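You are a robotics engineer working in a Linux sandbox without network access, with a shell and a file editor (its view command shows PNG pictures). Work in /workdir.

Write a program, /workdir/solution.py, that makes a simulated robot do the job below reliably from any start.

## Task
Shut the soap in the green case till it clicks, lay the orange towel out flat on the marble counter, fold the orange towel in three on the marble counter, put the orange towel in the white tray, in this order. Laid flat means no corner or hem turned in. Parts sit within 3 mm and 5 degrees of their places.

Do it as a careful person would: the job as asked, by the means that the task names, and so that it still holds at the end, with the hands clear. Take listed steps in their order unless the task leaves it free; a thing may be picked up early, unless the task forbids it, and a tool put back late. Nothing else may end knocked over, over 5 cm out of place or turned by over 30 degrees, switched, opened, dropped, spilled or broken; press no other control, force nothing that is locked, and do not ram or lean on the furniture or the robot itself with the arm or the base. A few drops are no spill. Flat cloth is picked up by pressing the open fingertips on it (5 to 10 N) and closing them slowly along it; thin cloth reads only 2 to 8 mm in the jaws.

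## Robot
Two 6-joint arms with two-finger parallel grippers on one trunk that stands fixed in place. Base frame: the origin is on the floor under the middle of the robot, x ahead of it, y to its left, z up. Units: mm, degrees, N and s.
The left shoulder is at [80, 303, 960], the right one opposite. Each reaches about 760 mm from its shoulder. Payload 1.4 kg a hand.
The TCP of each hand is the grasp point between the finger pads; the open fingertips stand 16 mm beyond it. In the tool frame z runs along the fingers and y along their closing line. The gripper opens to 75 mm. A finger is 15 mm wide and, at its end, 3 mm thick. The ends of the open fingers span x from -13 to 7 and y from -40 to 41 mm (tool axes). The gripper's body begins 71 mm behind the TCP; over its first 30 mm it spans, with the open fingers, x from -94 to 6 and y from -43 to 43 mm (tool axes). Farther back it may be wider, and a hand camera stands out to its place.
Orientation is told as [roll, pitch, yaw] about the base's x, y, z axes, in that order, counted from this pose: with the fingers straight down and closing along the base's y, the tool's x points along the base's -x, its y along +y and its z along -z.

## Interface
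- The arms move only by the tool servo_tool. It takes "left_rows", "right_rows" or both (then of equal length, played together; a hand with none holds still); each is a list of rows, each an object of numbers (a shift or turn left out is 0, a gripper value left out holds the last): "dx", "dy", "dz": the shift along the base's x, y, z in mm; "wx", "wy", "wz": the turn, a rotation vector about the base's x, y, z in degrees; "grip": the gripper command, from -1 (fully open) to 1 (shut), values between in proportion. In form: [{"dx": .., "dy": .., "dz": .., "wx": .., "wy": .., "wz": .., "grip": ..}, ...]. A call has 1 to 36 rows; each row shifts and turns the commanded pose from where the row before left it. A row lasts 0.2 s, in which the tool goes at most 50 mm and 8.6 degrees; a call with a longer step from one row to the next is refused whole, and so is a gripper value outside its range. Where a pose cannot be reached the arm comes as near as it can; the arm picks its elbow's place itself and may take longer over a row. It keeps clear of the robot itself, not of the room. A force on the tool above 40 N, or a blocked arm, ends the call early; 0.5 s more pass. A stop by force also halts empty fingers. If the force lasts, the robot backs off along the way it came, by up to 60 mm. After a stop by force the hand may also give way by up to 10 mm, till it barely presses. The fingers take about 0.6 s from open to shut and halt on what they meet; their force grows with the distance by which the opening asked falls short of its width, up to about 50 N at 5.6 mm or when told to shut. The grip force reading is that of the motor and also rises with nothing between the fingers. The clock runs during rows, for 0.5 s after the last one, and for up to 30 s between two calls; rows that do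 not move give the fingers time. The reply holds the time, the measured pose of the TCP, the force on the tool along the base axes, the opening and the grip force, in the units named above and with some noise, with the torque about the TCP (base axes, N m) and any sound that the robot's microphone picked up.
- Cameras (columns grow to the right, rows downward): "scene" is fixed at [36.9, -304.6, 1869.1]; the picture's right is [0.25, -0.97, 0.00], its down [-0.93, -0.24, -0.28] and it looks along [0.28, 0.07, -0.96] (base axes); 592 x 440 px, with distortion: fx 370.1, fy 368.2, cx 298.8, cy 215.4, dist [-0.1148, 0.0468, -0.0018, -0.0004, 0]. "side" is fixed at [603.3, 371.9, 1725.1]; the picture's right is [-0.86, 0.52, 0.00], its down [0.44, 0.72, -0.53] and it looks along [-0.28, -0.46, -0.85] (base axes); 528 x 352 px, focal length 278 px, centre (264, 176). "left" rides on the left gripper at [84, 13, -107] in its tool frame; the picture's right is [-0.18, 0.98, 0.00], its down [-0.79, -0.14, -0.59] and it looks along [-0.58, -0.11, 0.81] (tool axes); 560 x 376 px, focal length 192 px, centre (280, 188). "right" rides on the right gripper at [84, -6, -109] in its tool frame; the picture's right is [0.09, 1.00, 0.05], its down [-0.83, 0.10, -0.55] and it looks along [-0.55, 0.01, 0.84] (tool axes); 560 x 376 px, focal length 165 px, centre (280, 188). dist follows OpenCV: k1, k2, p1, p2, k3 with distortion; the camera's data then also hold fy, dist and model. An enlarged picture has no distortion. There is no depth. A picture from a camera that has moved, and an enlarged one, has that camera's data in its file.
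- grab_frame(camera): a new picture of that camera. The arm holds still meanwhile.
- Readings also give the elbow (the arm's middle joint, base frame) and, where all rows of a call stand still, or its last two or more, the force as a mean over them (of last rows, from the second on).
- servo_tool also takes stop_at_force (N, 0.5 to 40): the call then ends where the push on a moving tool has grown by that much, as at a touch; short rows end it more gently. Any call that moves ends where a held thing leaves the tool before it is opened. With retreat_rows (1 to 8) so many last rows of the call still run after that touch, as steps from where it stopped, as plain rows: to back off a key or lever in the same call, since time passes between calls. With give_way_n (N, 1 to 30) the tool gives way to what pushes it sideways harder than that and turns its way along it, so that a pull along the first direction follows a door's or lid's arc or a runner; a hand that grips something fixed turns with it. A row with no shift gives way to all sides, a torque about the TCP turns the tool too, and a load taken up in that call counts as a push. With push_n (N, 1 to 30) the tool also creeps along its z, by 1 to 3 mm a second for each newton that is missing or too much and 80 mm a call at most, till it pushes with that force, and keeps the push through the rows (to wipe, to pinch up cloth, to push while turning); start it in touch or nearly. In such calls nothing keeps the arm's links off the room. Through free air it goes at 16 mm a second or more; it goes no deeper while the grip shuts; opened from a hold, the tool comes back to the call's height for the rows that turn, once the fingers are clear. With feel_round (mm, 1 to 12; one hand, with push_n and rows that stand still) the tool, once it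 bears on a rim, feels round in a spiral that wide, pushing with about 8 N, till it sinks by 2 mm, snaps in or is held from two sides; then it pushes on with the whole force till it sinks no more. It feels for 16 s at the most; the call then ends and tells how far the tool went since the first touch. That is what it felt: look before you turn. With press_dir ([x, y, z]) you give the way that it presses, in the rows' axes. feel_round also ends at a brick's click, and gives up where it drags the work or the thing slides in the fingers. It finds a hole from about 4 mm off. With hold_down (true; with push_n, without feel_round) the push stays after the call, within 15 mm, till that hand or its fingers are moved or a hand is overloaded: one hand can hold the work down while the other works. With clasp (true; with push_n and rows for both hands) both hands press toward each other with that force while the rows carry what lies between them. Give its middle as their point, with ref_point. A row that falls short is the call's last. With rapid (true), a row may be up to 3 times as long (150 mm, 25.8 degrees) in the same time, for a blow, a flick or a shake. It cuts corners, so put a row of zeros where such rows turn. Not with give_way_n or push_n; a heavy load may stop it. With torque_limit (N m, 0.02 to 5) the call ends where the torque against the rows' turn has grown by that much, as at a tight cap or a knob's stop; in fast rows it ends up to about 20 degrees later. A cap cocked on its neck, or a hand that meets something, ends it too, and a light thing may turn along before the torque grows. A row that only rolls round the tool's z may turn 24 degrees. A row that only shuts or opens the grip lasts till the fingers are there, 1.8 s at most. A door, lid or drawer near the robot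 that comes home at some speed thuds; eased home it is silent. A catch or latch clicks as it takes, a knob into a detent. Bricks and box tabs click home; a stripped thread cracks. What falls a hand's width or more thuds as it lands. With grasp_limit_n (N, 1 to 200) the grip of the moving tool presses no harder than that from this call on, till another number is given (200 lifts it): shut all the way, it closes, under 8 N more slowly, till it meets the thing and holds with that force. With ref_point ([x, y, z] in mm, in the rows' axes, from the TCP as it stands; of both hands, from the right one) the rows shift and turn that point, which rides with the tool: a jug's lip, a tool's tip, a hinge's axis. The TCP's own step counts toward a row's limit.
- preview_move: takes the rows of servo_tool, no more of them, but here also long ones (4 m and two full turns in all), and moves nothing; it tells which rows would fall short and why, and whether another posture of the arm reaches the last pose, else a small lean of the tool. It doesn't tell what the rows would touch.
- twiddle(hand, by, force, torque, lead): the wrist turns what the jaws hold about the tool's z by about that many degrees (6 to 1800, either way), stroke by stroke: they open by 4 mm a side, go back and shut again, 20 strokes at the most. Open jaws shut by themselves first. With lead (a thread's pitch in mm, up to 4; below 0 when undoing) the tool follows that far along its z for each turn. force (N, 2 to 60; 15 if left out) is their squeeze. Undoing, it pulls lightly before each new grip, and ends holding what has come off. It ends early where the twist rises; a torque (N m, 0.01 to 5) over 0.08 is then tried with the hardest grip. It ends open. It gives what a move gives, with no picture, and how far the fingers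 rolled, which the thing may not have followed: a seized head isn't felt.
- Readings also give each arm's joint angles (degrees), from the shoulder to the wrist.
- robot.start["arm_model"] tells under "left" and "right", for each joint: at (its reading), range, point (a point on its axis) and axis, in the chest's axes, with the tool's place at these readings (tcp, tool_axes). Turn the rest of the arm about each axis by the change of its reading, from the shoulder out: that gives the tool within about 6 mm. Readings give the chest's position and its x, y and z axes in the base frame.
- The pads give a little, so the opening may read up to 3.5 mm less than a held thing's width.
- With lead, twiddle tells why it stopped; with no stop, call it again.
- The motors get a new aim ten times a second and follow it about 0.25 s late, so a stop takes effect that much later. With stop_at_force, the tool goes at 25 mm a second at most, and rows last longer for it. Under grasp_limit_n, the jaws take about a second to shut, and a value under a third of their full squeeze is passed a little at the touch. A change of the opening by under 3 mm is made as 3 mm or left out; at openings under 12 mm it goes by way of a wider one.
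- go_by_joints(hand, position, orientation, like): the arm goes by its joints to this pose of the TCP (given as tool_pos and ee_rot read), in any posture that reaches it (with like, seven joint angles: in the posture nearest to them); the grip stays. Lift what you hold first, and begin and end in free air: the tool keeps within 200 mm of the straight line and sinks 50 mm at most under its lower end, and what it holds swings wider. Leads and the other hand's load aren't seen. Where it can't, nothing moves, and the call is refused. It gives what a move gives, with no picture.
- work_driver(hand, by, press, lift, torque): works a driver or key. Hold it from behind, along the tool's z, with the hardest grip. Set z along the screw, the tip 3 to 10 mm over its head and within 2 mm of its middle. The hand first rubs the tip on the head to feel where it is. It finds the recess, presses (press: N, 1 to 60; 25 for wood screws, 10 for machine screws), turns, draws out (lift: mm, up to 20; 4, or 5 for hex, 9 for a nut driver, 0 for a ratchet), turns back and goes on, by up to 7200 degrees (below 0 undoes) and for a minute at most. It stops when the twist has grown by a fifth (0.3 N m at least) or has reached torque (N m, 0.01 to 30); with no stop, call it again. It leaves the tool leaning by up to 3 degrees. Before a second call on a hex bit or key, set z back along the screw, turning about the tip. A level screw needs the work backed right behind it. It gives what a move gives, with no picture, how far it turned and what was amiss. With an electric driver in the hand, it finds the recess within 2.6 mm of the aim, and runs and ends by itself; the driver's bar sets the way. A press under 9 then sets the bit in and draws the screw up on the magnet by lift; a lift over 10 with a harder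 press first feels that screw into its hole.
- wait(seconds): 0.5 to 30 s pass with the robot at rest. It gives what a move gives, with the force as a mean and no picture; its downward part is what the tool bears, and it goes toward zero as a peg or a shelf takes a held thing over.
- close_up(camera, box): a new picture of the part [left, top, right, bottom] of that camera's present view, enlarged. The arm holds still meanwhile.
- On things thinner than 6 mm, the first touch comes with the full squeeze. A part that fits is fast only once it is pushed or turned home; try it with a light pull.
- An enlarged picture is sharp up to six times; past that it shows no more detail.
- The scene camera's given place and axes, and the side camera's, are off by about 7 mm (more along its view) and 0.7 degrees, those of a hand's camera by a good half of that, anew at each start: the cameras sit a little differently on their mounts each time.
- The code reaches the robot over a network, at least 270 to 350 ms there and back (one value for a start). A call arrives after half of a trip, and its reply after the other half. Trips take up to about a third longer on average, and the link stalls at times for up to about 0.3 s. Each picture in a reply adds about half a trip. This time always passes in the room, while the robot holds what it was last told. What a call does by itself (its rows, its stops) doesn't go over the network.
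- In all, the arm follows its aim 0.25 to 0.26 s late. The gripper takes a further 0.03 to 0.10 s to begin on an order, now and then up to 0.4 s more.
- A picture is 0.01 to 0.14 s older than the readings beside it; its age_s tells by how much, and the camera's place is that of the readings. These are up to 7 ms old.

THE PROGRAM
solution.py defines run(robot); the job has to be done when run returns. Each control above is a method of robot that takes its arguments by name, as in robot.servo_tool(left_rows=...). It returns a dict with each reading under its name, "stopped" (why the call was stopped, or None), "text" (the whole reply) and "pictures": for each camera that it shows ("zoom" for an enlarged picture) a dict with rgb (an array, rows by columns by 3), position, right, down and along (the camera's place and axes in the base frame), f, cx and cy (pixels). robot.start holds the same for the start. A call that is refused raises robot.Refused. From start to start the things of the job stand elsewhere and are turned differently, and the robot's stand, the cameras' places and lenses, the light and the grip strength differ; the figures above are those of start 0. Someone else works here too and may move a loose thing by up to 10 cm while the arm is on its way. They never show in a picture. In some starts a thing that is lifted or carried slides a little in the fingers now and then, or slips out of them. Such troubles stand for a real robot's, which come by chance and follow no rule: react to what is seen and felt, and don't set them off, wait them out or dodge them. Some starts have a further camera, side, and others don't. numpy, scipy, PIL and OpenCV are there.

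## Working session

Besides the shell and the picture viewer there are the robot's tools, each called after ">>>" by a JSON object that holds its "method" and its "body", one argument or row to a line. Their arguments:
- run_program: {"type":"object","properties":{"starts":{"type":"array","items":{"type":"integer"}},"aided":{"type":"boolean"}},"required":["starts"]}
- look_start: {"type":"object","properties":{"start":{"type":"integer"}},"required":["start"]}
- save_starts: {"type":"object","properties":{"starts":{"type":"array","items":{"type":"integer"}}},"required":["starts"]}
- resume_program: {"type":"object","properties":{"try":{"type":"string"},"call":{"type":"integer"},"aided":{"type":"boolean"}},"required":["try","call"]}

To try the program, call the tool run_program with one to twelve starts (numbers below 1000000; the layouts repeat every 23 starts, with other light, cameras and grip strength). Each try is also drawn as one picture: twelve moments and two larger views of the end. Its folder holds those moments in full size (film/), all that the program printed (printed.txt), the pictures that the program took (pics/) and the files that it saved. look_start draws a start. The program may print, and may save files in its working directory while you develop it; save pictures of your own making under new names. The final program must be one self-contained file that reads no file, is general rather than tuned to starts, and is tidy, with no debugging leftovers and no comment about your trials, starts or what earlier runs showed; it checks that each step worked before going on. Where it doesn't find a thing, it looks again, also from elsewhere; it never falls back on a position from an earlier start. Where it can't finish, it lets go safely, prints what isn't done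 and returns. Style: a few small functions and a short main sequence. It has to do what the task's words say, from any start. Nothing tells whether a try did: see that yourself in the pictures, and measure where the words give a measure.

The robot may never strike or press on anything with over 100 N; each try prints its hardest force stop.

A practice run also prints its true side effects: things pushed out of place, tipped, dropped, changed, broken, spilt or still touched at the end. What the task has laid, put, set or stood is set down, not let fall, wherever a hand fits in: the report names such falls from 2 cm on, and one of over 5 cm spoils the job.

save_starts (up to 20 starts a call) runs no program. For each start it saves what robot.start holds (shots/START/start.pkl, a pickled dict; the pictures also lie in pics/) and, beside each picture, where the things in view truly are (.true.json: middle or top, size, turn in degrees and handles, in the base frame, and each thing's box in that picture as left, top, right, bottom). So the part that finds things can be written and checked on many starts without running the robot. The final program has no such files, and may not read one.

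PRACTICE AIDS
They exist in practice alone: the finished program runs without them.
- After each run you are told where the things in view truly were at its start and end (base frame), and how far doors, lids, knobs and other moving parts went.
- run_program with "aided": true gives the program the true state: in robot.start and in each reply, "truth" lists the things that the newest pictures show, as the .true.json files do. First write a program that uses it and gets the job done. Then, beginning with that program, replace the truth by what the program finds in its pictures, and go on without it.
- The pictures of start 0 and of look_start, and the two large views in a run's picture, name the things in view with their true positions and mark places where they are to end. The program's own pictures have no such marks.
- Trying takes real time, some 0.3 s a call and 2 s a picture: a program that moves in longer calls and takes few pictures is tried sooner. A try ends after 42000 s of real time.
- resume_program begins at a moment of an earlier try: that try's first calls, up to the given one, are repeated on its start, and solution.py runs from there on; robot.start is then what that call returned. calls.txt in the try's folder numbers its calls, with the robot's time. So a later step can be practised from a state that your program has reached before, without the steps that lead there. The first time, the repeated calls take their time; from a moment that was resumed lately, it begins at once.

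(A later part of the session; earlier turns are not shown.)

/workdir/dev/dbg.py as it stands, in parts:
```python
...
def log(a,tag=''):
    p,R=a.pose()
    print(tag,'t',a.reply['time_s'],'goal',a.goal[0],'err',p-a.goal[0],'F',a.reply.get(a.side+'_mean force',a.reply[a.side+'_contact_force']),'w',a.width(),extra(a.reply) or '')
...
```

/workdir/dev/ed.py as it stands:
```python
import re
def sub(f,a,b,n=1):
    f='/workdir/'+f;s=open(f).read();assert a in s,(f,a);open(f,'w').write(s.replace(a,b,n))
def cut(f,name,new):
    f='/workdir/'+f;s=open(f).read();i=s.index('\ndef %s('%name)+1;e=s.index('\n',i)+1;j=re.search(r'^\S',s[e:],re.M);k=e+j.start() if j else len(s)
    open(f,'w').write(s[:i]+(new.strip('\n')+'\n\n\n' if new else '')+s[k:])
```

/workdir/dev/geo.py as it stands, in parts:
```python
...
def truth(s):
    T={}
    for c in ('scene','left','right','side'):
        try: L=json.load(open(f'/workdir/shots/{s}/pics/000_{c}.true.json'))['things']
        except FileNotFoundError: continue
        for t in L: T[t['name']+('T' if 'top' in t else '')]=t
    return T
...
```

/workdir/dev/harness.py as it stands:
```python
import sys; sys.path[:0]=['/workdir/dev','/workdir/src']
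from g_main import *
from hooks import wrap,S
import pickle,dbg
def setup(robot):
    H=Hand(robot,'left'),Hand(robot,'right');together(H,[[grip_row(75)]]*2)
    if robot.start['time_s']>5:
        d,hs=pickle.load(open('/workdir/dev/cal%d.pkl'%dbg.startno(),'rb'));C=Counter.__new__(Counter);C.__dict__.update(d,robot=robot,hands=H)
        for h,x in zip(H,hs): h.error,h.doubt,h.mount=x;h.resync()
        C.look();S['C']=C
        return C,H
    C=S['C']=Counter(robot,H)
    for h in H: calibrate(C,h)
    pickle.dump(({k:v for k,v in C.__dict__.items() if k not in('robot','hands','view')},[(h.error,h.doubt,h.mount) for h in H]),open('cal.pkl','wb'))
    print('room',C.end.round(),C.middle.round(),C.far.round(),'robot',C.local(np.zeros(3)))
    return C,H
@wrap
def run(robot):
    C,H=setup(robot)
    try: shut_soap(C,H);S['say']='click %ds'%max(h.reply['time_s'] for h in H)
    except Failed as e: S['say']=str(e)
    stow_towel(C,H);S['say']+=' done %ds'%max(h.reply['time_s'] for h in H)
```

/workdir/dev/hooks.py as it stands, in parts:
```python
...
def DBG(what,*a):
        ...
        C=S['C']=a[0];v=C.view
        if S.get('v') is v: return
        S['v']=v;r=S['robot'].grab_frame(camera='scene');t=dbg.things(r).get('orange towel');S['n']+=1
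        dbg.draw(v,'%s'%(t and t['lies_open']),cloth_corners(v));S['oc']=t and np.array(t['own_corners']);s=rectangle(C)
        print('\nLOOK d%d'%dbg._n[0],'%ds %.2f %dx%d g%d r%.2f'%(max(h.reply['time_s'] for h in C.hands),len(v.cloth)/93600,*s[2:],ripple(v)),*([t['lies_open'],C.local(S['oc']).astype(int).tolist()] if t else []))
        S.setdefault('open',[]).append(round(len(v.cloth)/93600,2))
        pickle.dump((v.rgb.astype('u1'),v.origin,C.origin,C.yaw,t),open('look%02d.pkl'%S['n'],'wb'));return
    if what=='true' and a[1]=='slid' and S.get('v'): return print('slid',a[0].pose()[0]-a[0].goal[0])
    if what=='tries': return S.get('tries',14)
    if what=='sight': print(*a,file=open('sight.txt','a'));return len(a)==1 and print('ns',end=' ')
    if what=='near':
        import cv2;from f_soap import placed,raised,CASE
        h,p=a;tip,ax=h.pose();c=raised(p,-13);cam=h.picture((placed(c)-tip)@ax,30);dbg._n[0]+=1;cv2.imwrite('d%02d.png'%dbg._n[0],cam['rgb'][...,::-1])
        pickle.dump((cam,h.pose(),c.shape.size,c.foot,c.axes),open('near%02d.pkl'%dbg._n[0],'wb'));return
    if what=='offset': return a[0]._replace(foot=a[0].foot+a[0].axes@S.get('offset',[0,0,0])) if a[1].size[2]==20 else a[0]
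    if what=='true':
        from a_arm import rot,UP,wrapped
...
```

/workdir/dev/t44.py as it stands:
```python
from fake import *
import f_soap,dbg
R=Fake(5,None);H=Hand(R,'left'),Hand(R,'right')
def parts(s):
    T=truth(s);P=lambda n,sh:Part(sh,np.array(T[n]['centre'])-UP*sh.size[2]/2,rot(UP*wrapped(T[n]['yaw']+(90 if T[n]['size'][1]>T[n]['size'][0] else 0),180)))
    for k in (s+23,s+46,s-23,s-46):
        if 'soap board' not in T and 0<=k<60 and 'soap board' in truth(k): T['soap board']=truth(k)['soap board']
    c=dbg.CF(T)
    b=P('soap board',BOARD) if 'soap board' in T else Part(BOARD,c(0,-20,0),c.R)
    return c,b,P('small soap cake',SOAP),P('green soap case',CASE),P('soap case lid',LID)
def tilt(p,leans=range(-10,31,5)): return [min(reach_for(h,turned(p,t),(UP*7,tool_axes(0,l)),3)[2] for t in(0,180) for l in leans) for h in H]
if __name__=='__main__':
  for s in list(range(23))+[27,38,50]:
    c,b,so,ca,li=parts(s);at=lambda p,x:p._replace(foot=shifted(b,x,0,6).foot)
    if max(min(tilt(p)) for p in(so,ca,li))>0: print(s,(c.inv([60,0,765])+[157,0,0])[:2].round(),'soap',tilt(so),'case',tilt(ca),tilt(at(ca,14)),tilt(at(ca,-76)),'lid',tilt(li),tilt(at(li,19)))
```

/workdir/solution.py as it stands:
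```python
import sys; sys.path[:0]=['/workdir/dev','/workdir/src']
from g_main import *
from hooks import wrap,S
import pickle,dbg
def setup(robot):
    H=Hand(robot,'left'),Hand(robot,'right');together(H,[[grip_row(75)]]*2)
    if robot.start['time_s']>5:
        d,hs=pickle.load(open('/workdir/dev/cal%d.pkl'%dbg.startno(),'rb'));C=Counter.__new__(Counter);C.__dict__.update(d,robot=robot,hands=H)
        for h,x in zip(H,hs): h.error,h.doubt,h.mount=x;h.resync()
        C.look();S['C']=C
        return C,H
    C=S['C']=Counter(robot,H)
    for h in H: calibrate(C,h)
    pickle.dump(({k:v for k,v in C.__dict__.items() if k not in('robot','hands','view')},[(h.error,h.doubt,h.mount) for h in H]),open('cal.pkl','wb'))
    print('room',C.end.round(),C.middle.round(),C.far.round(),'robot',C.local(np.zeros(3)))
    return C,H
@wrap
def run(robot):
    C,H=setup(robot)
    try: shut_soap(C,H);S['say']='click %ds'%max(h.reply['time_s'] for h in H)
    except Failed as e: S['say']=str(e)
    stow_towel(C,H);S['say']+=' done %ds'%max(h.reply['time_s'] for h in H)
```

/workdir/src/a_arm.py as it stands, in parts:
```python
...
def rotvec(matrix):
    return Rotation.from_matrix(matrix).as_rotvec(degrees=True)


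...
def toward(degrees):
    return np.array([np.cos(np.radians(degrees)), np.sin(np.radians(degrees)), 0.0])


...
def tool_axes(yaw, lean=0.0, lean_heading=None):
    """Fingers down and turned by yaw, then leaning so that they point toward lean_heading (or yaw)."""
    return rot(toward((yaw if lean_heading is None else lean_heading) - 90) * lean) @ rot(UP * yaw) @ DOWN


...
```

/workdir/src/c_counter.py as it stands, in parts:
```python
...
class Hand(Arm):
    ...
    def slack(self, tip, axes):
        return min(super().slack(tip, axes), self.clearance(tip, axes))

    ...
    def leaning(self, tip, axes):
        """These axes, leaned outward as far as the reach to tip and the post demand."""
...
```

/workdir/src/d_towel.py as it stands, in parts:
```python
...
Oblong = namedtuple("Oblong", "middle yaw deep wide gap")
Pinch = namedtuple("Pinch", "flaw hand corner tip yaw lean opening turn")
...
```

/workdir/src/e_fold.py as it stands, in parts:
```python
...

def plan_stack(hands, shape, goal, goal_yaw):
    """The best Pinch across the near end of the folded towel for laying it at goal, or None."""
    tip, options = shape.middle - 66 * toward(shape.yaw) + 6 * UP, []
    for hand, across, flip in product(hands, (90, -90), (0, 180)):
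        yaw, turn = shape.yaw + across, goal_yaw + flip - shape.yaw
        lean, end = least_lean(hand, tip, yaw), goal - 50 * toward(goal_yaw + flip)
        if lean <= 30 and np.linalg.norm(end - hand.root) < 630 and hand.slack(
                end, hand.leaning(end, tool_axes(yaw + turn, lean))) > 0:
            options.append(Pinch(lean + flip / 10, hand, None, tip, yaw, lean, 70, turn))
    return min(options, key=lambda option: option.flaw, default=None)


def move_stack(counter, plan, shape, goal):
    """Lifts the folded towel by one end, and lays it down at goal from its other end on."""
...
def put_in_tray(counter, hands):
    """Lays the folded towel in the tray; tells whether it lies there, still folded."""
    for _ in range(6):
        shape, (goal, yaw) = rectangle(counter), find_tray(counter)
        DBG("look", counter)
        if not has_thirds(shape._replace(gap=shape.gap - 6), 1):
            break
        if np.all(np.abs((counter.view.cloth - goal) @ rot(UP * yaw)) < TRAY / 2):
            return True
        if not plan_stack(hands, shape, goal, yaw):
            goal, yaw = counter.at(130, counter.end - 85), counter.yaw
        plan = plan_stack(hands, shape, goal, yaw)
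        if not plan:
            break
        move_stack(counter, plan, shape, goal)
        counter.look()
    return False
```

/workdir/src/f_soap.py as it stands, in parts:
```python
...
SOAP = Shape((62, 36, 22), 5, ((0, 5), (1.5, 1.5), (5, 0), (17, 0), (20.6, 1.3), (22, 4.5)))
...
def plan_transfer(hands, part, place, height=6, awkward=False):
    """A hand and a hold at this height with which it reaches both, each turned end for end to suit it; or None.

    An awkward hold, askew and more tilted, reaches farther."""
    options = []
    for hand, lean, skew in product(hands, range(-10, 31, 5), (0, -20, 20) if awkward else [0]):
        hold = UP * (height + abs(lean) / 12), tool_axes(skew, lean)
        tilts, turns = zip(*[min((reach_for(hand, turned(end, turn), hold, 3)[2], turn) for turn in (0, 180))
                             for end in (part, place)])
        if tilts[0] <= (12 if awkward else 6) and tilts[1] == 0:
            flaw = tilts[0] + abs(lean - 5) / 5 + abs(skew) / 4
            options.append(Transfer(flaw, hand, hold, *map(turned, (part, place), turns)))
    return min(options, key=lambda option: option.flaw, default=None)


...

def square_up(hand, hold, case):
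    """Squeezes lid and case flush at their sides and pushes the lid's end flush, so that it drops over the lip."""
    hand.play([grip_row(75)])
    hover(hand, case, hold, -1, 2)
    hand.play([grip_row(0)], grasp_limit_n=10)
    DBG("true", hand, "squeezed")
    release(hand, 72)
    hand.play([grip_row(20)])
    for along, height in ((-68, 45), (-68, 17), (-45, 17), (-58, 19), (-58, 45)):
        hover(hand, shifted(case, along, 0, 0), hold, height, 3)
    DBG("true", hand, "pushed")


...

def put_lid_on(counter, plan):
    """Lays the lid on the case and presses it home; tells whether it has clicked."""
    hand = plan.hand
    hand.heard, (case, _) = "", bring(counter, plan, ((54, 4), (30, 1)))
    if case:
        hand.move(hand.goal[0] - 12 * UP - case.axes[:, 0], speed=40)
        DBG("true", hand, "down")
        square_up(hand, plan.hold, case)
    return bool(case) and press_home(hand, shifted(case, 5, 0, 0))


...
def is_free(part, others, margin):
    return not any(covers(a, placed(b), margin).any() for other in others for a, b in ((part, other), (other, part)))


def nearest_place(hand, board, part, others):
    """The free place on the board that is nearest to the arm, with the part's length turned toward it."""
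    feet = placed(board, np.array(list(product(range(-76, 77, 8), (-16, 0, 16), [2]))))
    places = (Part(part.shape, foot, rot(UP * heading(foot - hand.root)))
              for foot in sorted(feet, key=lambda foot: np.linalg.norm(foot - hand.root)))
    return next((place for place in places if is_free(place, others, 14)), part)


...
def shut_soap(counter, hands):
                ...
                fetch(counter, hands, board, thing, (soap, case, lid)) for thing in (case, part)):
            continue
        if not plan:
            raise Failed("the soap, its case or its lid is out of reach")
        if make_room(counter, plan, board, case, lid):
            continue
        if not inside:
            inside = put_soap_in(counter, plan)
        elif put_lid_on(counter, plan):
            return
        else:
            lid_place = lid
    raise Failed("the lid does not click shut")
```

```bash
cd /workdir/dev && cat > e1.py <<'E'
from ed import *
F='src/f_soap.py'
sub(F,"if tilts[0] <= (12 if awkward else 6) and tilts[1] == 0:\n            flaw = tilts[0] +","if tilts[0] <= 6 + 6 * awkward and tilts[1] <= 3 * (part.shape is SOAP) + 6 * awkward:\n            flaw = tilts[0] + 3 * tilts[1] +")
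sub(F,"is_free(place, others, 14)","is_free(place, others, 10)")
sub('dev/t44.py',"T['soap board']=truth(k)['soap board']","t=truth(k)['soap board'];a,c=dbg.CF(truth(k)),dbg.CF(T);T['soap board']=dict(t,centre=c(*a.inv(t['centre'])),yaw=t['yaw']+c.yaw-a.yaw)")
E
python e1.py; time python t48.py
```

```text
1:in0 Mc0 Sl on0; 3:in0 on3; 4:in0 on6; 6:Sc in0 on3; 9:Sc in0 on0; 11:Sc in0 on0; 12:in0 on6; 15:Sc Sc Sc Mc6 in0 Mc0 Sl on6; 18:in0 Mc0 Sl Sl on0; 19:Sc in0 Mc0 on0; 22:in0 Mc0 Sl on0; 25:in0 Mc0 Sl on0; 26:in0 Mc6 Sl on0; 27:Mc6 in0 Mc0 Sl Kl0 on0; 29:Sc in0 Mc0 Sl on3; 32:Sc in0 on0; 34:Sc in0 on0; 38:Sc in0 Mc3 Sl on0; 40:Mc9 in0 Mc0 Sl on3; 41:in0 Mc0 Sl on0; 42:Sc in0 Mc0 on0; 45:Sc Mc6 in0 Sl Kl6 on3; 48:in0 Mc0 Sl on6; 52:Sc in0 on3; 55:Sc in0 on0; 57:Sc in0 on0; 58:in0 Mc0 Sl on0
368 [(4, 40, 'Sc Kc6 in0 Mc0 Sl FAIL'), (4, 45, 'Sc Kc0 in0 Mc0 Sl FAIL'), (12, 40, 'Mc6 in0 Sl FAIL'), (22, 40, 'Sc Mc9 in0 Sl FAIL')]
Counter({'in0': 366, 'Sl': 265, 'on0': 231, 'Mc0': 221, 'Sc': 104, 'on6': 70, 'on3': 63, 'Mc6': 28, 'Mc3': 21, 'Kl3': 11, 'Kl6': 11, 'Ml9': 10, 'Kl12': 5, 'Mc9': 5, 'Kl9': 5, 'Kc6': 4, 'Ml12': 4, 'Kl0': 4, 'FAIL': 4, 'Kc0': 4, 'Kc3': 3, 'in3': 2, 'Kc9': 1, 'Mc12': 1})
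real	0m46.875s
user	1m31.939s
sys	0m0.120s
```

```bash
cd /workdir/dev && cat > e1.py <<'E'
from ed import *
F='src/f_soap.py'
sub(F,"def square_up(hand, hold, case):","def square_up(hand, hold, case, extra):")
sub(F,"(-45, 17)","(extra - 45, 17)")
sub(F,'def put_lid_on(counter, plan):\n    """Lays the lid on the case and presses it home; tells whether it has clicked."""','def put_lid_on(counter, plan, extra):\n    """Lays the lid on, a little short, pushes it flush, so much extra, and presses it home; tells whether it clicks."""')
sub(F,"hand.goal[0] - 12 * UP - case.axes[:, 0]","hand.goal[0] - 10 * UP - (3.5 + extra) * case.axes[:, 0]")
sub(F,"square_up(hand, plan.hold, case)","square_up(hand, plan.hold, case, extra)")
sub(F,"elif put_lid_on(counter, plan):","elif put_lid_on(counter, plan, 3 if lid_place else 0):")
sub('dev/hooks.py',"S.get('tries',14)","S.get('tries',20)")
E
python e1.py; cat > sg.sh <<'E'
#!/bin/bash
# soap digest: sg.sh RUN [start]
for d in /workdir/runs/$1_start${2:-*}; do echo "== ${d##*/}"; sed '/^LOOK/,$d' $d/log.txt | grep -vE "^$|^  \||^mount|^  File|^    |^Traceback" | ( [ -z "$V" ] && sed -E 's/ +(soap|case|lid) [-0-9]+ [-0-9]+ [-0-9]+% t[0-9]+ (100|[7-9][0-9]);//g' | grep -vE "down +cake|free +lid" || cat ) | sed -E 's/err \[[^]]*\] [-0-9.]+//; s/pinch left at/L/; s/pinch right at/R/; s/case \(\[.*//' | tr '\n' ' ' | sed -E 's/ +/ /g; s/\.0\b//g; s/\[ /[/g; s/\. / /g; s/,//g; s/\.\]/]/g; s/take/\ntake/g' | cut -c1-${W:-260} | head -${N:-30}; echo; done
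E
chmod +x sg.sh; timeout 500 python fake.py 2>&1 | tail -5 | cut -c1-600
```

```text
1 [11. -1.  7.] -1 232 ('l', 25, -2) | 2 [11. -1.  1.] -2 251 ('l', 0, -2) | 5 [  0. -21.  -1.] 0 232 ('l', 30, -2) | 8 [ 9. 12. -3.] 1 232 ('l', 20, 2) | 11 [0. 6. 9.] 0 232 ('l', 20, 2) | 9 [ 14. -10.  -1.] 0 258 ('r', 0, 0) ('l', 0, 0) | 12 [-4.  0.  9.] 0 258 ('l', 25, 2) | 13 [24. -8.  7.] 0 232 ('l', 5, -4) | 14 [-13.  -2.  -4.] 1 232 ('l', 10, 0) | 6 [18.  6.  2.] 0 238 ('l', 30, 2) | 20 [  1. -22.   1.] 0 250 ('l', 30, 0) | 15 [ 19. -17.   0.] 0 258 ('r', 0, 0) None | 22 [-9.  4. -6.] -1 232 ('l', 5, 176) | 26 [-10. -28.  -3.] 0 253 ('r', 0, 0) ('l', 15, -2) | 27 [10. -8.  1.] -1 253 (
```

```bash
cd /workdir/dev && cat > e1.py <<'E'
from ed import *
E='src/e_fold.py'
sub(E,"if lean <= 30 and np","if lean <= 40 and np")
sub(E,"counter.at(130, counter.end - 85)","counter.at(130, counter.end - 80)")
E
python e1.py; cat > t50.py <<'E'
from t44 import *
for s in range(60):
    T=truth(s);c=dbg.CF(T);at=lambda d,y:c(d-157,y,0);end=-85;tr=T['white trayT'];m,y=np.array(tr['top']),tr['yaw']
    mid=np.clip(c.inv([0,0,0])[1],end-340,end-230)
    sh=Oblong(at(135,mid-10),c.yaw,245,135,5);p=plan_stack(H,sh,m,y);q=p or plan_stack(H,sh,at(130,end-80),c.yaw);r=p or plan_stack(H,sh._replace(middle=at(135,end-80)),m,y)
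    print(s,*[x and x.hand.side[0]+str(x.lean)+'f'*int(abs(x.turn)>90) for x in ((p,) if p else (q,r))],end=' | ')
E
python t50.py
```

```text
0 r0 l35 | 1 l25 | 2 l0 | 3 r0 | 4 r0 l10 | 5 l30 | 6 l30 | 7 l25 | 8 l20 | 9 l35 | 10 l0f | 11 l15 | 12 l30 | 13 l5 | 14 l15 | 15 r0 l30 | 16 l15 | 17 l0 | 18 l15 | 19 l30 | 20 l20 | 21 l0 | 22 l10f | 23 r0 l35 | 24 l0 | 25 l15 | 26 r0 l10 | 27 r0 l25 | 28 l30 | 29 r0 l25 | 30 r0 | 31 l25 | 32 l35 | 33 l0f | 34 l20 | 35 l15 | 36 l25 | 37 l15 | 38 r0 l30 | 39 l15 | 40 r30 l35 | 41 l15f | 42 l10 | 43 l20 | 44 l5 | 45 r0 l30 | 46 r0 l35 | 47 l40 | 48 l40f | 49 r0 | 50 l30 | 51 l30 | 52 l30 | 53 l25 | 54 l20 | 55 l35 | 56 l0f | 57 l15 | 58 l35 | 59 l25 | 
```

```bash
cd /workdir/dev && cat > e1.py <<'E'
from ed import *
E='src/e_fold.py'
cut(E,'plan_stack','''
def plan_stack(hands, shape, goal, goal_yaw):
    """The best Pinch across the near end of the folded towel for laying it at goal, or None."""
    tip, options = shape.middle - 68 * toward(shape.yaw) + 6 * UP, []
    for hand, across, flip, lean in product(hands, (90, -90, 75, -75), (0, 180), range(0, 31, 5)):
        yaw, turn, end = shape.yaw + across, goal_yaw + flip - shape.yaw, goal - 50 * toward(goal_yaw + flip)
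        last = tool_axes(yaw + turn, lean)
        leaned = hand.leaning(end, last)
        tilt = np.linalg.norm(rotvec(leaned @ last.T))
        if tilt < 25 and min(hand.slack(tip - 15 * UP, tool_axes(yaw, lean)), hand.slack(end, leaned)) > 1:
            options.append(Pinch(lean + 2 * tilt + flip / 10 - 1.5 * abs(across), hand, None, tip, yaw, lean, 70, turn))
    return min(options, key=lambda option: option.flaw, default=None)
''')
E
python e1.py; sed -i "s/+'f'\*int(abs(x.turn)>90)/+'f'*int(abs(x.turn)>90)+'k'*int(abs(x.yaw-c.yaw)<80)/" t50.py; python t50.py
```

```text
0 r30 | 1 l20 | 2 l0 | 3 r20 | 4 r30 | 5 l25 | 6 l25 | 7 l20 | 8 l20 | 9 l30 | 10 l0f | 11 l15 | 12 l30 | 13 l0 | 14 l15 | 15 r0 l30 | 16 l15 | 17 l0 | 18 l10 | 19 l25 | 20 l20 | 21 l5 | 22 l0k | 23 r30 | 24 l0 | 25 l10 | 26 r25 l5 | 27 r30 | 28 l25 | 29 r30k | 30 r20 | 31 l25 | 32 l30 | 33 l0f | 34 l15 | 35 l10 | 36 l20 | 37 l15 | 38 r30 | 39 l15 | 40 r15 l30 | 41 l10 | 42 l10 | 43 l20 | 44 l0 | 45 r0 l25 | 46 r30 | 47 l30k | 48 l30k | 49 r20 | 50 l25 | 51 l25 | 52 l25 | 53 l25 | 54 l20 | 55 l30 | 56 l0f | 57 l15 | 58 l30 | 59 l20 | 
```

```bash
cd /workdir/dev && sed -i 's/if tilt < 25 and min(hand.slack/if tilt < min(35 - lean, 12) and min(hand.slack/' ../src/e_fold.py; python t50.py; cp harness.py ../solution.py
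```

```text
0 r30 | 1 l20 | 2 l0 | 3 r20 | 4 r30k | 5 l25 | 6 l25 | 7 l20 | 8 l20 | 9 l30 | 10 l0f | 11 l15 | 12 l30 | 13 l0 | 14 l15 | 15 r0 l30 | 16 l15 | 17 l0 | 18 l10 | 19 l25 | 20 l20 | 21 l25k | 22 l0k | 23 r30 | 24 l0 | 25 l10 | 26 r25 l5 | 27 r0 l25 | 28 l25 | 29 r0 l20 | 30 r20 | 31 l25 | 32 l30 | 33 l0f | 34 l15 | 35 l10 | 36 l20 | 37 l15 | 38 r0 l25 | 39 l15 | 40 r25 l30 | 41 l10 | 42 l10 | 43 l20 | 44 l0 | 45 r0 l25 | 46 r30 | 47 l30k | 48 l30k | 49 r20 | 50 l25 | 51 l25 | 52 l25 | 53 l25 | 54 l20 | 55 l30 | 56 l0f | 57 l15 | 58 l30 | 59 l20 | 
```

>>> {"method": "run_program", "body": {
  "starts": [45,18,3,14,10,15],
  "aided": true
}}

```text
start 45: the program ran to its end; ended at 938 s after 491 calls; force stops 0; side effects: none; picture: runs/054_start45/film.png
truly, at the start (base frame, mm): green soap case middle [582.0, 54.0, 773.0], turned -15.0 degrees; small soap cake middle [486.0, 15.0, 775.0], turned 10.0 degrees; soap case lid middle [662.0, 33.0, 774.0], turned -172.0 degrees; orange towel middle [523.0, -480.0, 778.0], its own corners [[492.0, -387.0, 761.0], [602.0, -490.0, 761.0], [643.0, -494.0, 800.0], [415.0, -543.0, 762.0]], 32% lying open; marble counter top [579.0, 66.0, 758.0], turned -96.0 degrees; white tray top [607.0, 235.0, 762.0], turned -10.0 degrees; white tray middle [607.0, 235.0, 771.0], turned -10.0 degrees; tablet counting tray middle [681.0, -328.0, 763.0], turned -65.0 degrees; soap board middle [582.0, 51.0, 761.0], turned -9.0 degrees
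truly, at the end (base frame, mm): green soap case middle [517.0, 75.0, 773.0], turned 64.0 degrees; small soap cake middle [515.0, 75.0, 780.0], turned 64.0 degrees; soap case lid middle [517.0, 75.0, 786.0], turned -116.0 degrees; orange towel middle [593.0, 244.0, 776.0], its own corners [[494.0, 212.0, 771.0], [515.0, 318.0, 785.0], [717.0, 282.0, 783.0], [709.0, 205.0, 772.0]], 31% lying open; marble counter top [579.0, 66.0, 758.0], turned -96.0 degrees; white tray top [607.0, 235.0, 762.0], turned -10.0 degrees
truly, parts that move: top hearing drawer slides from 0 (shut) to 380 (open) mm: 0 at the start, 0 to 0 on the way, 0 at the end; crusher lever turns from 0 (shut) to 80 (open) degrees: 80 at the start, 80 to 80 on the way, 80 at the end; sunday lid turns from 0 (shut) to 115 (open) degrees: -0 at the start, -0 to -0 on the way, -0 at the end; monday lid turns from 0 (shut) to 115 (open) degrees: -0 at the start, -0 to -0 on the way, -0 at the end; tuesday lid turns from 0 (shut) to 115 (open) degrees: -0 at the start, -0 to -0 on the way, -0 at the end; wednesday lid turns from 0 (shut) to 115 (open) degrees: -0 at the start, -0 to -0 on the way, -0 at the end; thursday lid turns from 0 (shut) to 115 (open) degrees: -0 at the start, -0 to -0 on the way, -0 at the end; top tablet drawer slides from 0 (shut) to 380 (open) mm: 38.7 at the start, 38.7 to 38.7 on the way, 38.7 at the end
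[0.32, 0.35, 0.66, 0.97, 1.02, 1.02, 0.77, 0.71, 0.7, 0.4, 0.37, 0.36, 0.31] click 474s Failed('the towel does not stay folded')

start 18: the program ran to its end; ended at 1370 s after 736 calls; force stops 0; side effects: none; picture: runs/054_start18/film.png
truly, at the start (base frame, mm): green soap case middle [516.0, 222.0, 785.0], turned 84.0 degrees; small soap cake middle [376.0, 182.0, 787.0], turned 155.0 degrees; soap case lid middle [620.0, 187.0, 786.0], turned -12.0 degrees; orange towel middle [434.0, -369.0, 790.0], its own corners [[413.0, -275.0, 773.0], [513.0, -384.0, 773.0], [586.0, -420.0, 777.0], [307.0, -410.0, 775.0]], 33% lying open; marble counter top [502.0, 227.0, 770.0], turned -93.0 degrees; white tray top [540.0, 388.0, 774.0], turned -7.0 degrees; white tray middle [540.0, 388.0, 783.0], turned -7.0 degrees; tablet counting tray middle [628.0, -151.0, 775.0], turned -93.0 degrees; medicine cup middle [620.0, -311.0, 790.0], turned -3.0 degrees; soap board middle [502.0, 203.0, 773.0], turned -14.0 degrees
truly, at the end (base frame, mm): green soap case middle [440.0, 198.0, 785.0], turned 75.0 degrees; small soap cake middle [437.0, 196.0, 792.0], turned 74.0 degrees; soap case lid middle [440.0, 198.0, 798.0], turned -105.0 degrees; orange towel middle [544.0, 389.0, 786.0], its own corners [[443.0, 350.0, 783.0], [439.0, 454.0, 791.0], [667.0, 438.0, 808.0], [651.0, 336.0, 788.0]], 34% lying open; marble counter top [502.0, 227.0, 770.0], turned -93.0 degrees; white tray top [540.0, 388.0, 774.0], turned -7.0 degrees; grey face flannel middle [449.0, -557.0, 776.0], its own corners [[550.0, -601.0, 773.0], [549.0, -600.0, 779.0], [352.0, -599.0, 779.0], [351.0, -602.0, 773.0]], 55% lying open
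truly, parts that move: top hearing drawer slides from 0 (shut) to 380 (open) mm: 0 at the start, 0 to 0 on the way, 0 at the end; crusher lever turns from 0 (shut) to 80 (open) degrees: 80 at the start, 80 to 80 on the way, 80 at the end; sunday lid turns from 0 (shut) to 115 (open) degrees: -0 at the start, -0 to -0 on the way, -0 at the end; monday lid turns from 0 (shut) to 115 (open) degrees: -0 at the start, -0 to -0 on the way, -0 at the end; tuesday lid turns from 0 (shut) to 115 (open) degrees: -0 at the start, -0 to -0 on the way, -0 at the end; wednesday lid turns from 0 (shut) to 115 (open) degrees: -0 at the start, -0 to -0 on the way, -0 at the end; friday lid turns from 0 (shut) to 115 (open) degrees: -0 at the start, -0 to -0 on the way, -0 at the end; thursday lid turns from 0 (shut) to 115 (open) degrees: -0 at the start, -0 to -0 on the way, -0 at the end
[0.35, 0.42, 0.51, 0.6, 0.67, 0.7, 0.36, 0.61, 0.79, 0.89, 1.01, 0.82, 0.73, 0.45, 0.39, 0.36] click 618s done 1365s

start 3: the program ran to its end; ended at 1338 s after 656 calls; force stops 0; side effects: none; picture: runs/054_start3/film.png
truly, at the start (base frame, mm): green soap case middle [393.0, -56.0, 771.0], turned -36.0 degrees; small soap cake middle [326.0, -19.0, 773.0], turned 5.0 degrees; soap case lid middle [520.0, 1.0, 772.0], turned -63.0 degrees; orange towel middle [451.0, -612.0, 774.0], its own corners [[401.0, -529.0, 759.0], [531.0, -604.0, 759.0], [612.0, -592.0, 762.0], [363.0, -696.0, 761.0]], 32% lying open; marble counter top [392.0, -6.0, 756.0], turned -87.0 degrees; white tray top [403.0, 177.0, 760.0], turned 1.0 degrees; white tray middle [403.0, 177.0, 768.0], turned 1.0 degrees; blue face flannel middle [544.0, 392.0, 761.0], its own corners [[519.0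, 302.0, 759.0], [519.0, 304.0, 764.0], [497.0, 470.0, 764.0], [493.0, 469.0, 759.0]], 56% lying open; tablet counting tray middle [559.0, -367.0, 761.0], turned -87.0 degrees; medicine cup middle [567.0, -527.0, 776.0], turned 3.0 degrees; comb middle [588.0, 205.0, 758.0], turned -89.0 degrees; water jug middle [621.0, 551.0, 823.0], turned 23.0 degrees; medicine cup middle [637.0, -523.0, 776.0], turned 3.0 degrees; electric toothbrush middle [697.0, 411.0, 869.0], turned -87.0 degrees; denture tablet middle [483.0, 657.0, 762.0], turned 3.0 degrees; tablet crusher middle [585.0, -157.0, 789.0], turned -7.0 degrees
truly, at the end (base frame, mm): green soap case middle [399.0, -48.0, 771.0], turned -35.0 degrees; small soap cake middle [400.0, -48.0, 777.0], turned 145.0 degrees; soap case lid middle [399.0, -48.0, 784.0], turned -35.0 degrees; orange towel middle [382.0, 165.0, 771.0], its own corners [[282.0, 109.0, 768.0], [270.0, 229.0, 778.0], [516.0, 214.0, 790.0], [489.0, 121.0, 767.0]], 33% lying open; marble counter top [392.0, -6.0, 756.0], turned -87.0 degrees; white tray top [403.0, 177.0, 760.0], turned 1.0 degrees; folded glasses middle [328.0, 752.0, 776.0], turned -47.0 degrees
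truly, parts that move: top hearing drawer slides from 0 (shut) to 380 (open) mm: 0 at the start, 0 to 0 on the way, 0 at the end; crusher lever turns from 0 (shut) to 80 (open) degrees: 80 at the start, 80 to 80 on the way, 80 at the end; sunday lid turns from 0 (shut) to 115 (open) degrees: -0 at the start, -0 to -0 on the way, -0 at the end; monday lid turns from 0 (shut) to 115 (open) degrees: -0 at the start, -0 to -0 on the way, -0 at the end; tuesday lid turns from 0 (shut) to 115 (open) degrees: -0 at the start, -0 to -0 on the way, -0 at the end; wednesday lid turns from 0 (shut) to 115 (open) degrees: -0 at the start, -0 to -0 on the way, -0 at the end; top tablet drawer slides from 0 (shut) to 380 (open) mm: 0 at the start, 0 to 0 on the way, 0 at the end; saturday lid turns from 0 (shut) to 115 (open) degrees: -0 at the start, -0 to -0 on the way, -0 at the end
[0.33, 0.29, 0.51, 0.56, 0.55, 0.8, 0.64, 0.58, 0.54, 0.66, 0.66, 0.47, 0.58, 0.48, 0.86, 0.89, 0.94, 1.0, 0.78, 0.72, 0.44, 0.38, 0.38, 0.36] click 213s done 1332s

start 14: the program ran to its end; ended at 806 s after 431 calls; force stops 0; side effects: none; picture: runs/054_start14/film.png
truly, at the start (base frame, mm): green soap case middle [454.0, 216.0, 784.0], turned 11.0 degrees; small soap cake middle [338.0, 188.0, 786.0], turned 102.0 degrees; soap case lid middle [561.0, 160.0, 783.0], turned -76.0 degrees; orange towel middle [509.0, -377.0, 787.0], its own corners [[491.0, -281.0, 772.0], [585.0, -394.0, 771.0], [656.0, -429.0, 785.0], [367.0, -419.0, 773.0]], 34% lying open; marble counter top [445.0, 215.0, 769.0], turned -84.0 degrees; white tray top [436.0, 394.0, 773.0], turned 5.0 degrees; white tray middle [436.0, 394.0, 781.0], turned 5.0 degrees; soap board middle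 [451.0, 206.0, 772.0], turned 0.0 degrees; tablet counting tray middle [626.0, -140.0, 774.0], turned -84.0 degrees; blue face flannel middle [580.0, 619.0, 774.0], its own corners [[558.0, 527.0, 772.0], [559.0, 529.0, 777.0], [529.0, 694.0, 777.0], [526.0, 693.0, 772.0]], 56% lying open; medicine cup middle [642.0, -299.0, 789.0], turned 6.0 degrees; comb middle [636.0, 384.0, 771.0], turned -85.0 degrees
truly, at the end (base frame, mm): green soap case middle [457.0, 209.0, 784.0], turned 12.0 degrees; small soap cake middle [457.0, 210.0, 790.0], turned 12.0 degrees; soap case lid middle [457.0, 209.0, 797.0], turned -168.0 degrees; orange towel middle [426.0, 390.0, 782.0], its own corners [[325.0, 321.0, 788.0], [309.0, 423.0, 793.0], [549.0, 450.0, 799.0], [554.0, 362.0, 784.0]], 36% lying open; marble counter top [445.0, 215.0, 769.0], turned -84.0 degrees; white tray top [436.0, 394.0, 773.0], turned 5.0 degrees; white tray middle [436.0, 394.0, 781.0], turned 5.0 degrees; grey face flannel middle [510.0, -567.0, 774.0], its own corners [[617.0, -596.0, 772.0], [616.0, -595.0, 777.0], [420.0, -624.0, 777.0], [420.0, -627.0, 772.0]], 55% lying open
truly, parts that move: top hearing drawer slides from 0 (shut) to 380 (open) mm: 0 at the start, 0 to 0 on the way, 0 at the end; crusher lever turns from 0 (shut) to 80 (open) degrees: 80 at the start, 80 to 80 on the way, 80 at the end; sunday lid turns from 0 (shut) to 115 (open) degrees: -0 at the start, -0 to -0 on the way, -0 at the end; monday lid turns from 0 (shut) to 115 (open) degrees: -0 at the start, -0 to -0 on the way, -0 at the end; tuesday lid turns from 0 (shut) to 115 (open) degrees: -0 at the start, -0 to -0 on the way, -0 at the end; wednesday lid turns from 0 (shut) to 115 (open) degrees: -0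 at the start, -0 to -0 on the way, -0 at the end; thursday lid turns from 0 (shut) to 115 (open) degrees: -0 at the start, -0 to -0 on the way, -0 at the end; friday lid turns from 0 (shut) to 115 (open) degrees: -0 at the start, -0 to -0 on the way, -0 at the end
[0.35, 0.4, 0.64, 0.63, 0.4, 0.73, 0.85, 0.95, 0.98, 0.99, 0.77, 0.7, 0.47, 0.36, 0.38] click 181s done 802s

start 10: the program ran to its end; ended at 522 s after 261 calls; force stops 0; side effects: none; picture: runs/054_start10/film.png
truly, at the start (base frame, mm): green soap case middle [383.0, 395.0, 776.0], turned 24.0 degrees; small soap cake middle [309.0, 360.0, 778.0], turned 130.0 degrees; soap case lid middle [486.0, 427.0, 777.0], turned -162.0 degrees; orange towel middle [430.0, -119.0, 780.0], its own corners [[398.0, -26.0, 764.0], [507.0, -125.0, 763.0], [586.0, -148.0, 768.0], [309.0, -191.0, 766.0]], 34% lying open; marble counter top [388.0, 452.0, 761.0], turned -83.0 degrees; white tray top [384.0, 628.0, 765.0], turned 7.0 degrees; white tray middle [384.0, 628.0, 774.0], turned 7.0 degrees; soap board middle [402.0, 421.0, 764.0], turned 4.0 degrees; tablet counting tray middle [565.0, 104.0, 766.0], turned -136.0 degrees; medicine cup middle [595.0, -57.0, 781.0], turned 7.0 degrees; medicine cup middle [665.0, -49.0, 781.0], turned 7.0 degrees
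truly, at the end (base frame, mm): green soap case middle [387.0, 382.0, 776.0], turned 23.0 degrees; small soap cake middle [388.0, 383.0, 783.0], turned 27.0 degrees; soap case lid middle [387.0, 382.0, 789.0], turned -157.0 degrees; orange towel middle [404.0, -71.0, 787.0], its own corners [[435.0, -173.0, 765.0], [423.0, -154.0, 832.0], [299.0, -71.0, 764.0], [470.0, -120.0, 764.0]], 21% lying open; marble counter top [388.0, 452.0, 761.0], turned -83.0 degrees; white tray top [384.0, 628.0, 765.0], turned 7.0 degrees; white tray middle [384.0, 628.0, 774.0], turned 7.0 degrees; soap board middle [402.0, 421.0, 764.0], turned 4.0 degrees
truly, parts that move: top hearing drawer slides from 0 (shut) to 380 (open) mm: 0 at the start, 0 to 0 on the way, 0 at the end; crusher lever turns from 0 (shut) to 80 (open) degrees: 80 at the start, 80 to 80 on the way, 80 at the end; sunday lid turns from 0 (shut) to 115 (open) degrees: -0 at the start, -0 to -0 on the way, -0 at the end; monday lid turns from 0 (shut) to 115 (open) degrees: -0 at the start, -0 to -0 on the way, -0 at the end; tuesday lid turns from 0 (shut) to 115 (open) degrees: -0 at the start, -0 to -0 on the way, -0 at the end; wednesday lid turns from 0 (shut) to 115 (open) degrees: -0 at the start, -0 to -0 on the way, -0 at the end; thursday lid turns from 0 (shut) to 115 (open) degrees: -0 at the start, -0 to -0 on the way, -0 at the end; friday lid turns from 0 (shut) to 115 (open) degrees: -0 at the start, -0 to -0 on the way, -0 at the end
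[0.24, 0.55, 0.35, 0.56, 0.43, 0.61] click 181s Failed('the towel is not in sight')

start 15: the program ran to its end; ended at 1413 s after 780 calls; force stops 0; side effects: none; picture: runs/054_start15/film.png
truly, at the start (base frame, mm): green soap case middle [574.0, 48.0, 780.0], turned -23.0 degrees; small soap cake middle [467.0, 81.0, 782.0], turned 156.0 degrees; soap case lid middle [705.0, 98.0, 781.0], turned -174.0 degrees; orange towel middle [628.0, -482.0, 784.0], its own corners [[582.0, -396.0, 768.0], [707.0, -476.0, 768.0], [792.0, -470.0, 773.0], [525.0, -561.0, 770.0]], 33% lying open; marble counter top [582.0, 95.0, 765.0], turned -88.0 degrees; white tray top [597.0, 275.0, 769.0], turned 4.0 degrees; white tray middle [597.0, 275.0, 778.0], turned 4.0 degrees
truly, at the end (base frame, mm): green soap case middle [512.0, 100.0, 780.0], turned -116.0 degrees; small soap cake middle [512.0, 98.0, 787.0], turned 63.0 degrees; soap case lid middle [512.0, 100.0, 793.0], turned -116.0 degrees; orange towel middle [607.0, 256.0, 786.0], its own corners [[709.0, 214.0, 784.0], [688.0, 289.0, 790.0], [541.0, 344.0, 793.0], [543.0, 236.0, 777.0]], 30% lying open; marble counter top [582.0, 95.0, 765.0], turned -88.0 degrees; white tray top [597.0, 275.0, 769.0], turned 4.0 degrees
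truly, parts that move: top hearing drawer slides from 0 (shut) to 380 (open) mm: 0 at the start, 0 to 0 on the way, 0 at the end; crusher lever turns from 0 (shut) to 80 (open) degrees: 80 at the start, 80 to 80 on the way, 80 at the end; sunday lid turns from 0 (shut) to 115 (open) degrees: -0 at the start, -0 to -0 on the way, -0 at the end; monday lid turns from 0 (shut) to 115 (open) degrees: -0 at the start, -0 to -0 on the way, -0 at the end; tuesday lid turns from 0 (shut) to 115 (open) degrees: -0 at the start, -0 to -0 on the way, -0 at the end; wednesday lid turns from 0 (shut) to 115 (open) degrees: -0 at the start, -0 to -0 on the way, -0 at the end; thursday lid turns from 0 (shut) to 115 (open) degrees: -0 at the start, -0 to -0 on the way, -0 at the end; friday lid turns from 0 (shut) to 115 (open) degrees: -0 at the start, -0 to -0 on the way, -0 at the end
[0.37, 0.44, 0.68, 0.39, 0.55, 0.81, 1.05, 0.8, 0.77, 0.46, 0.42, 0.36, 0.32] click 808s Failed('the towel does not stay folded')
```

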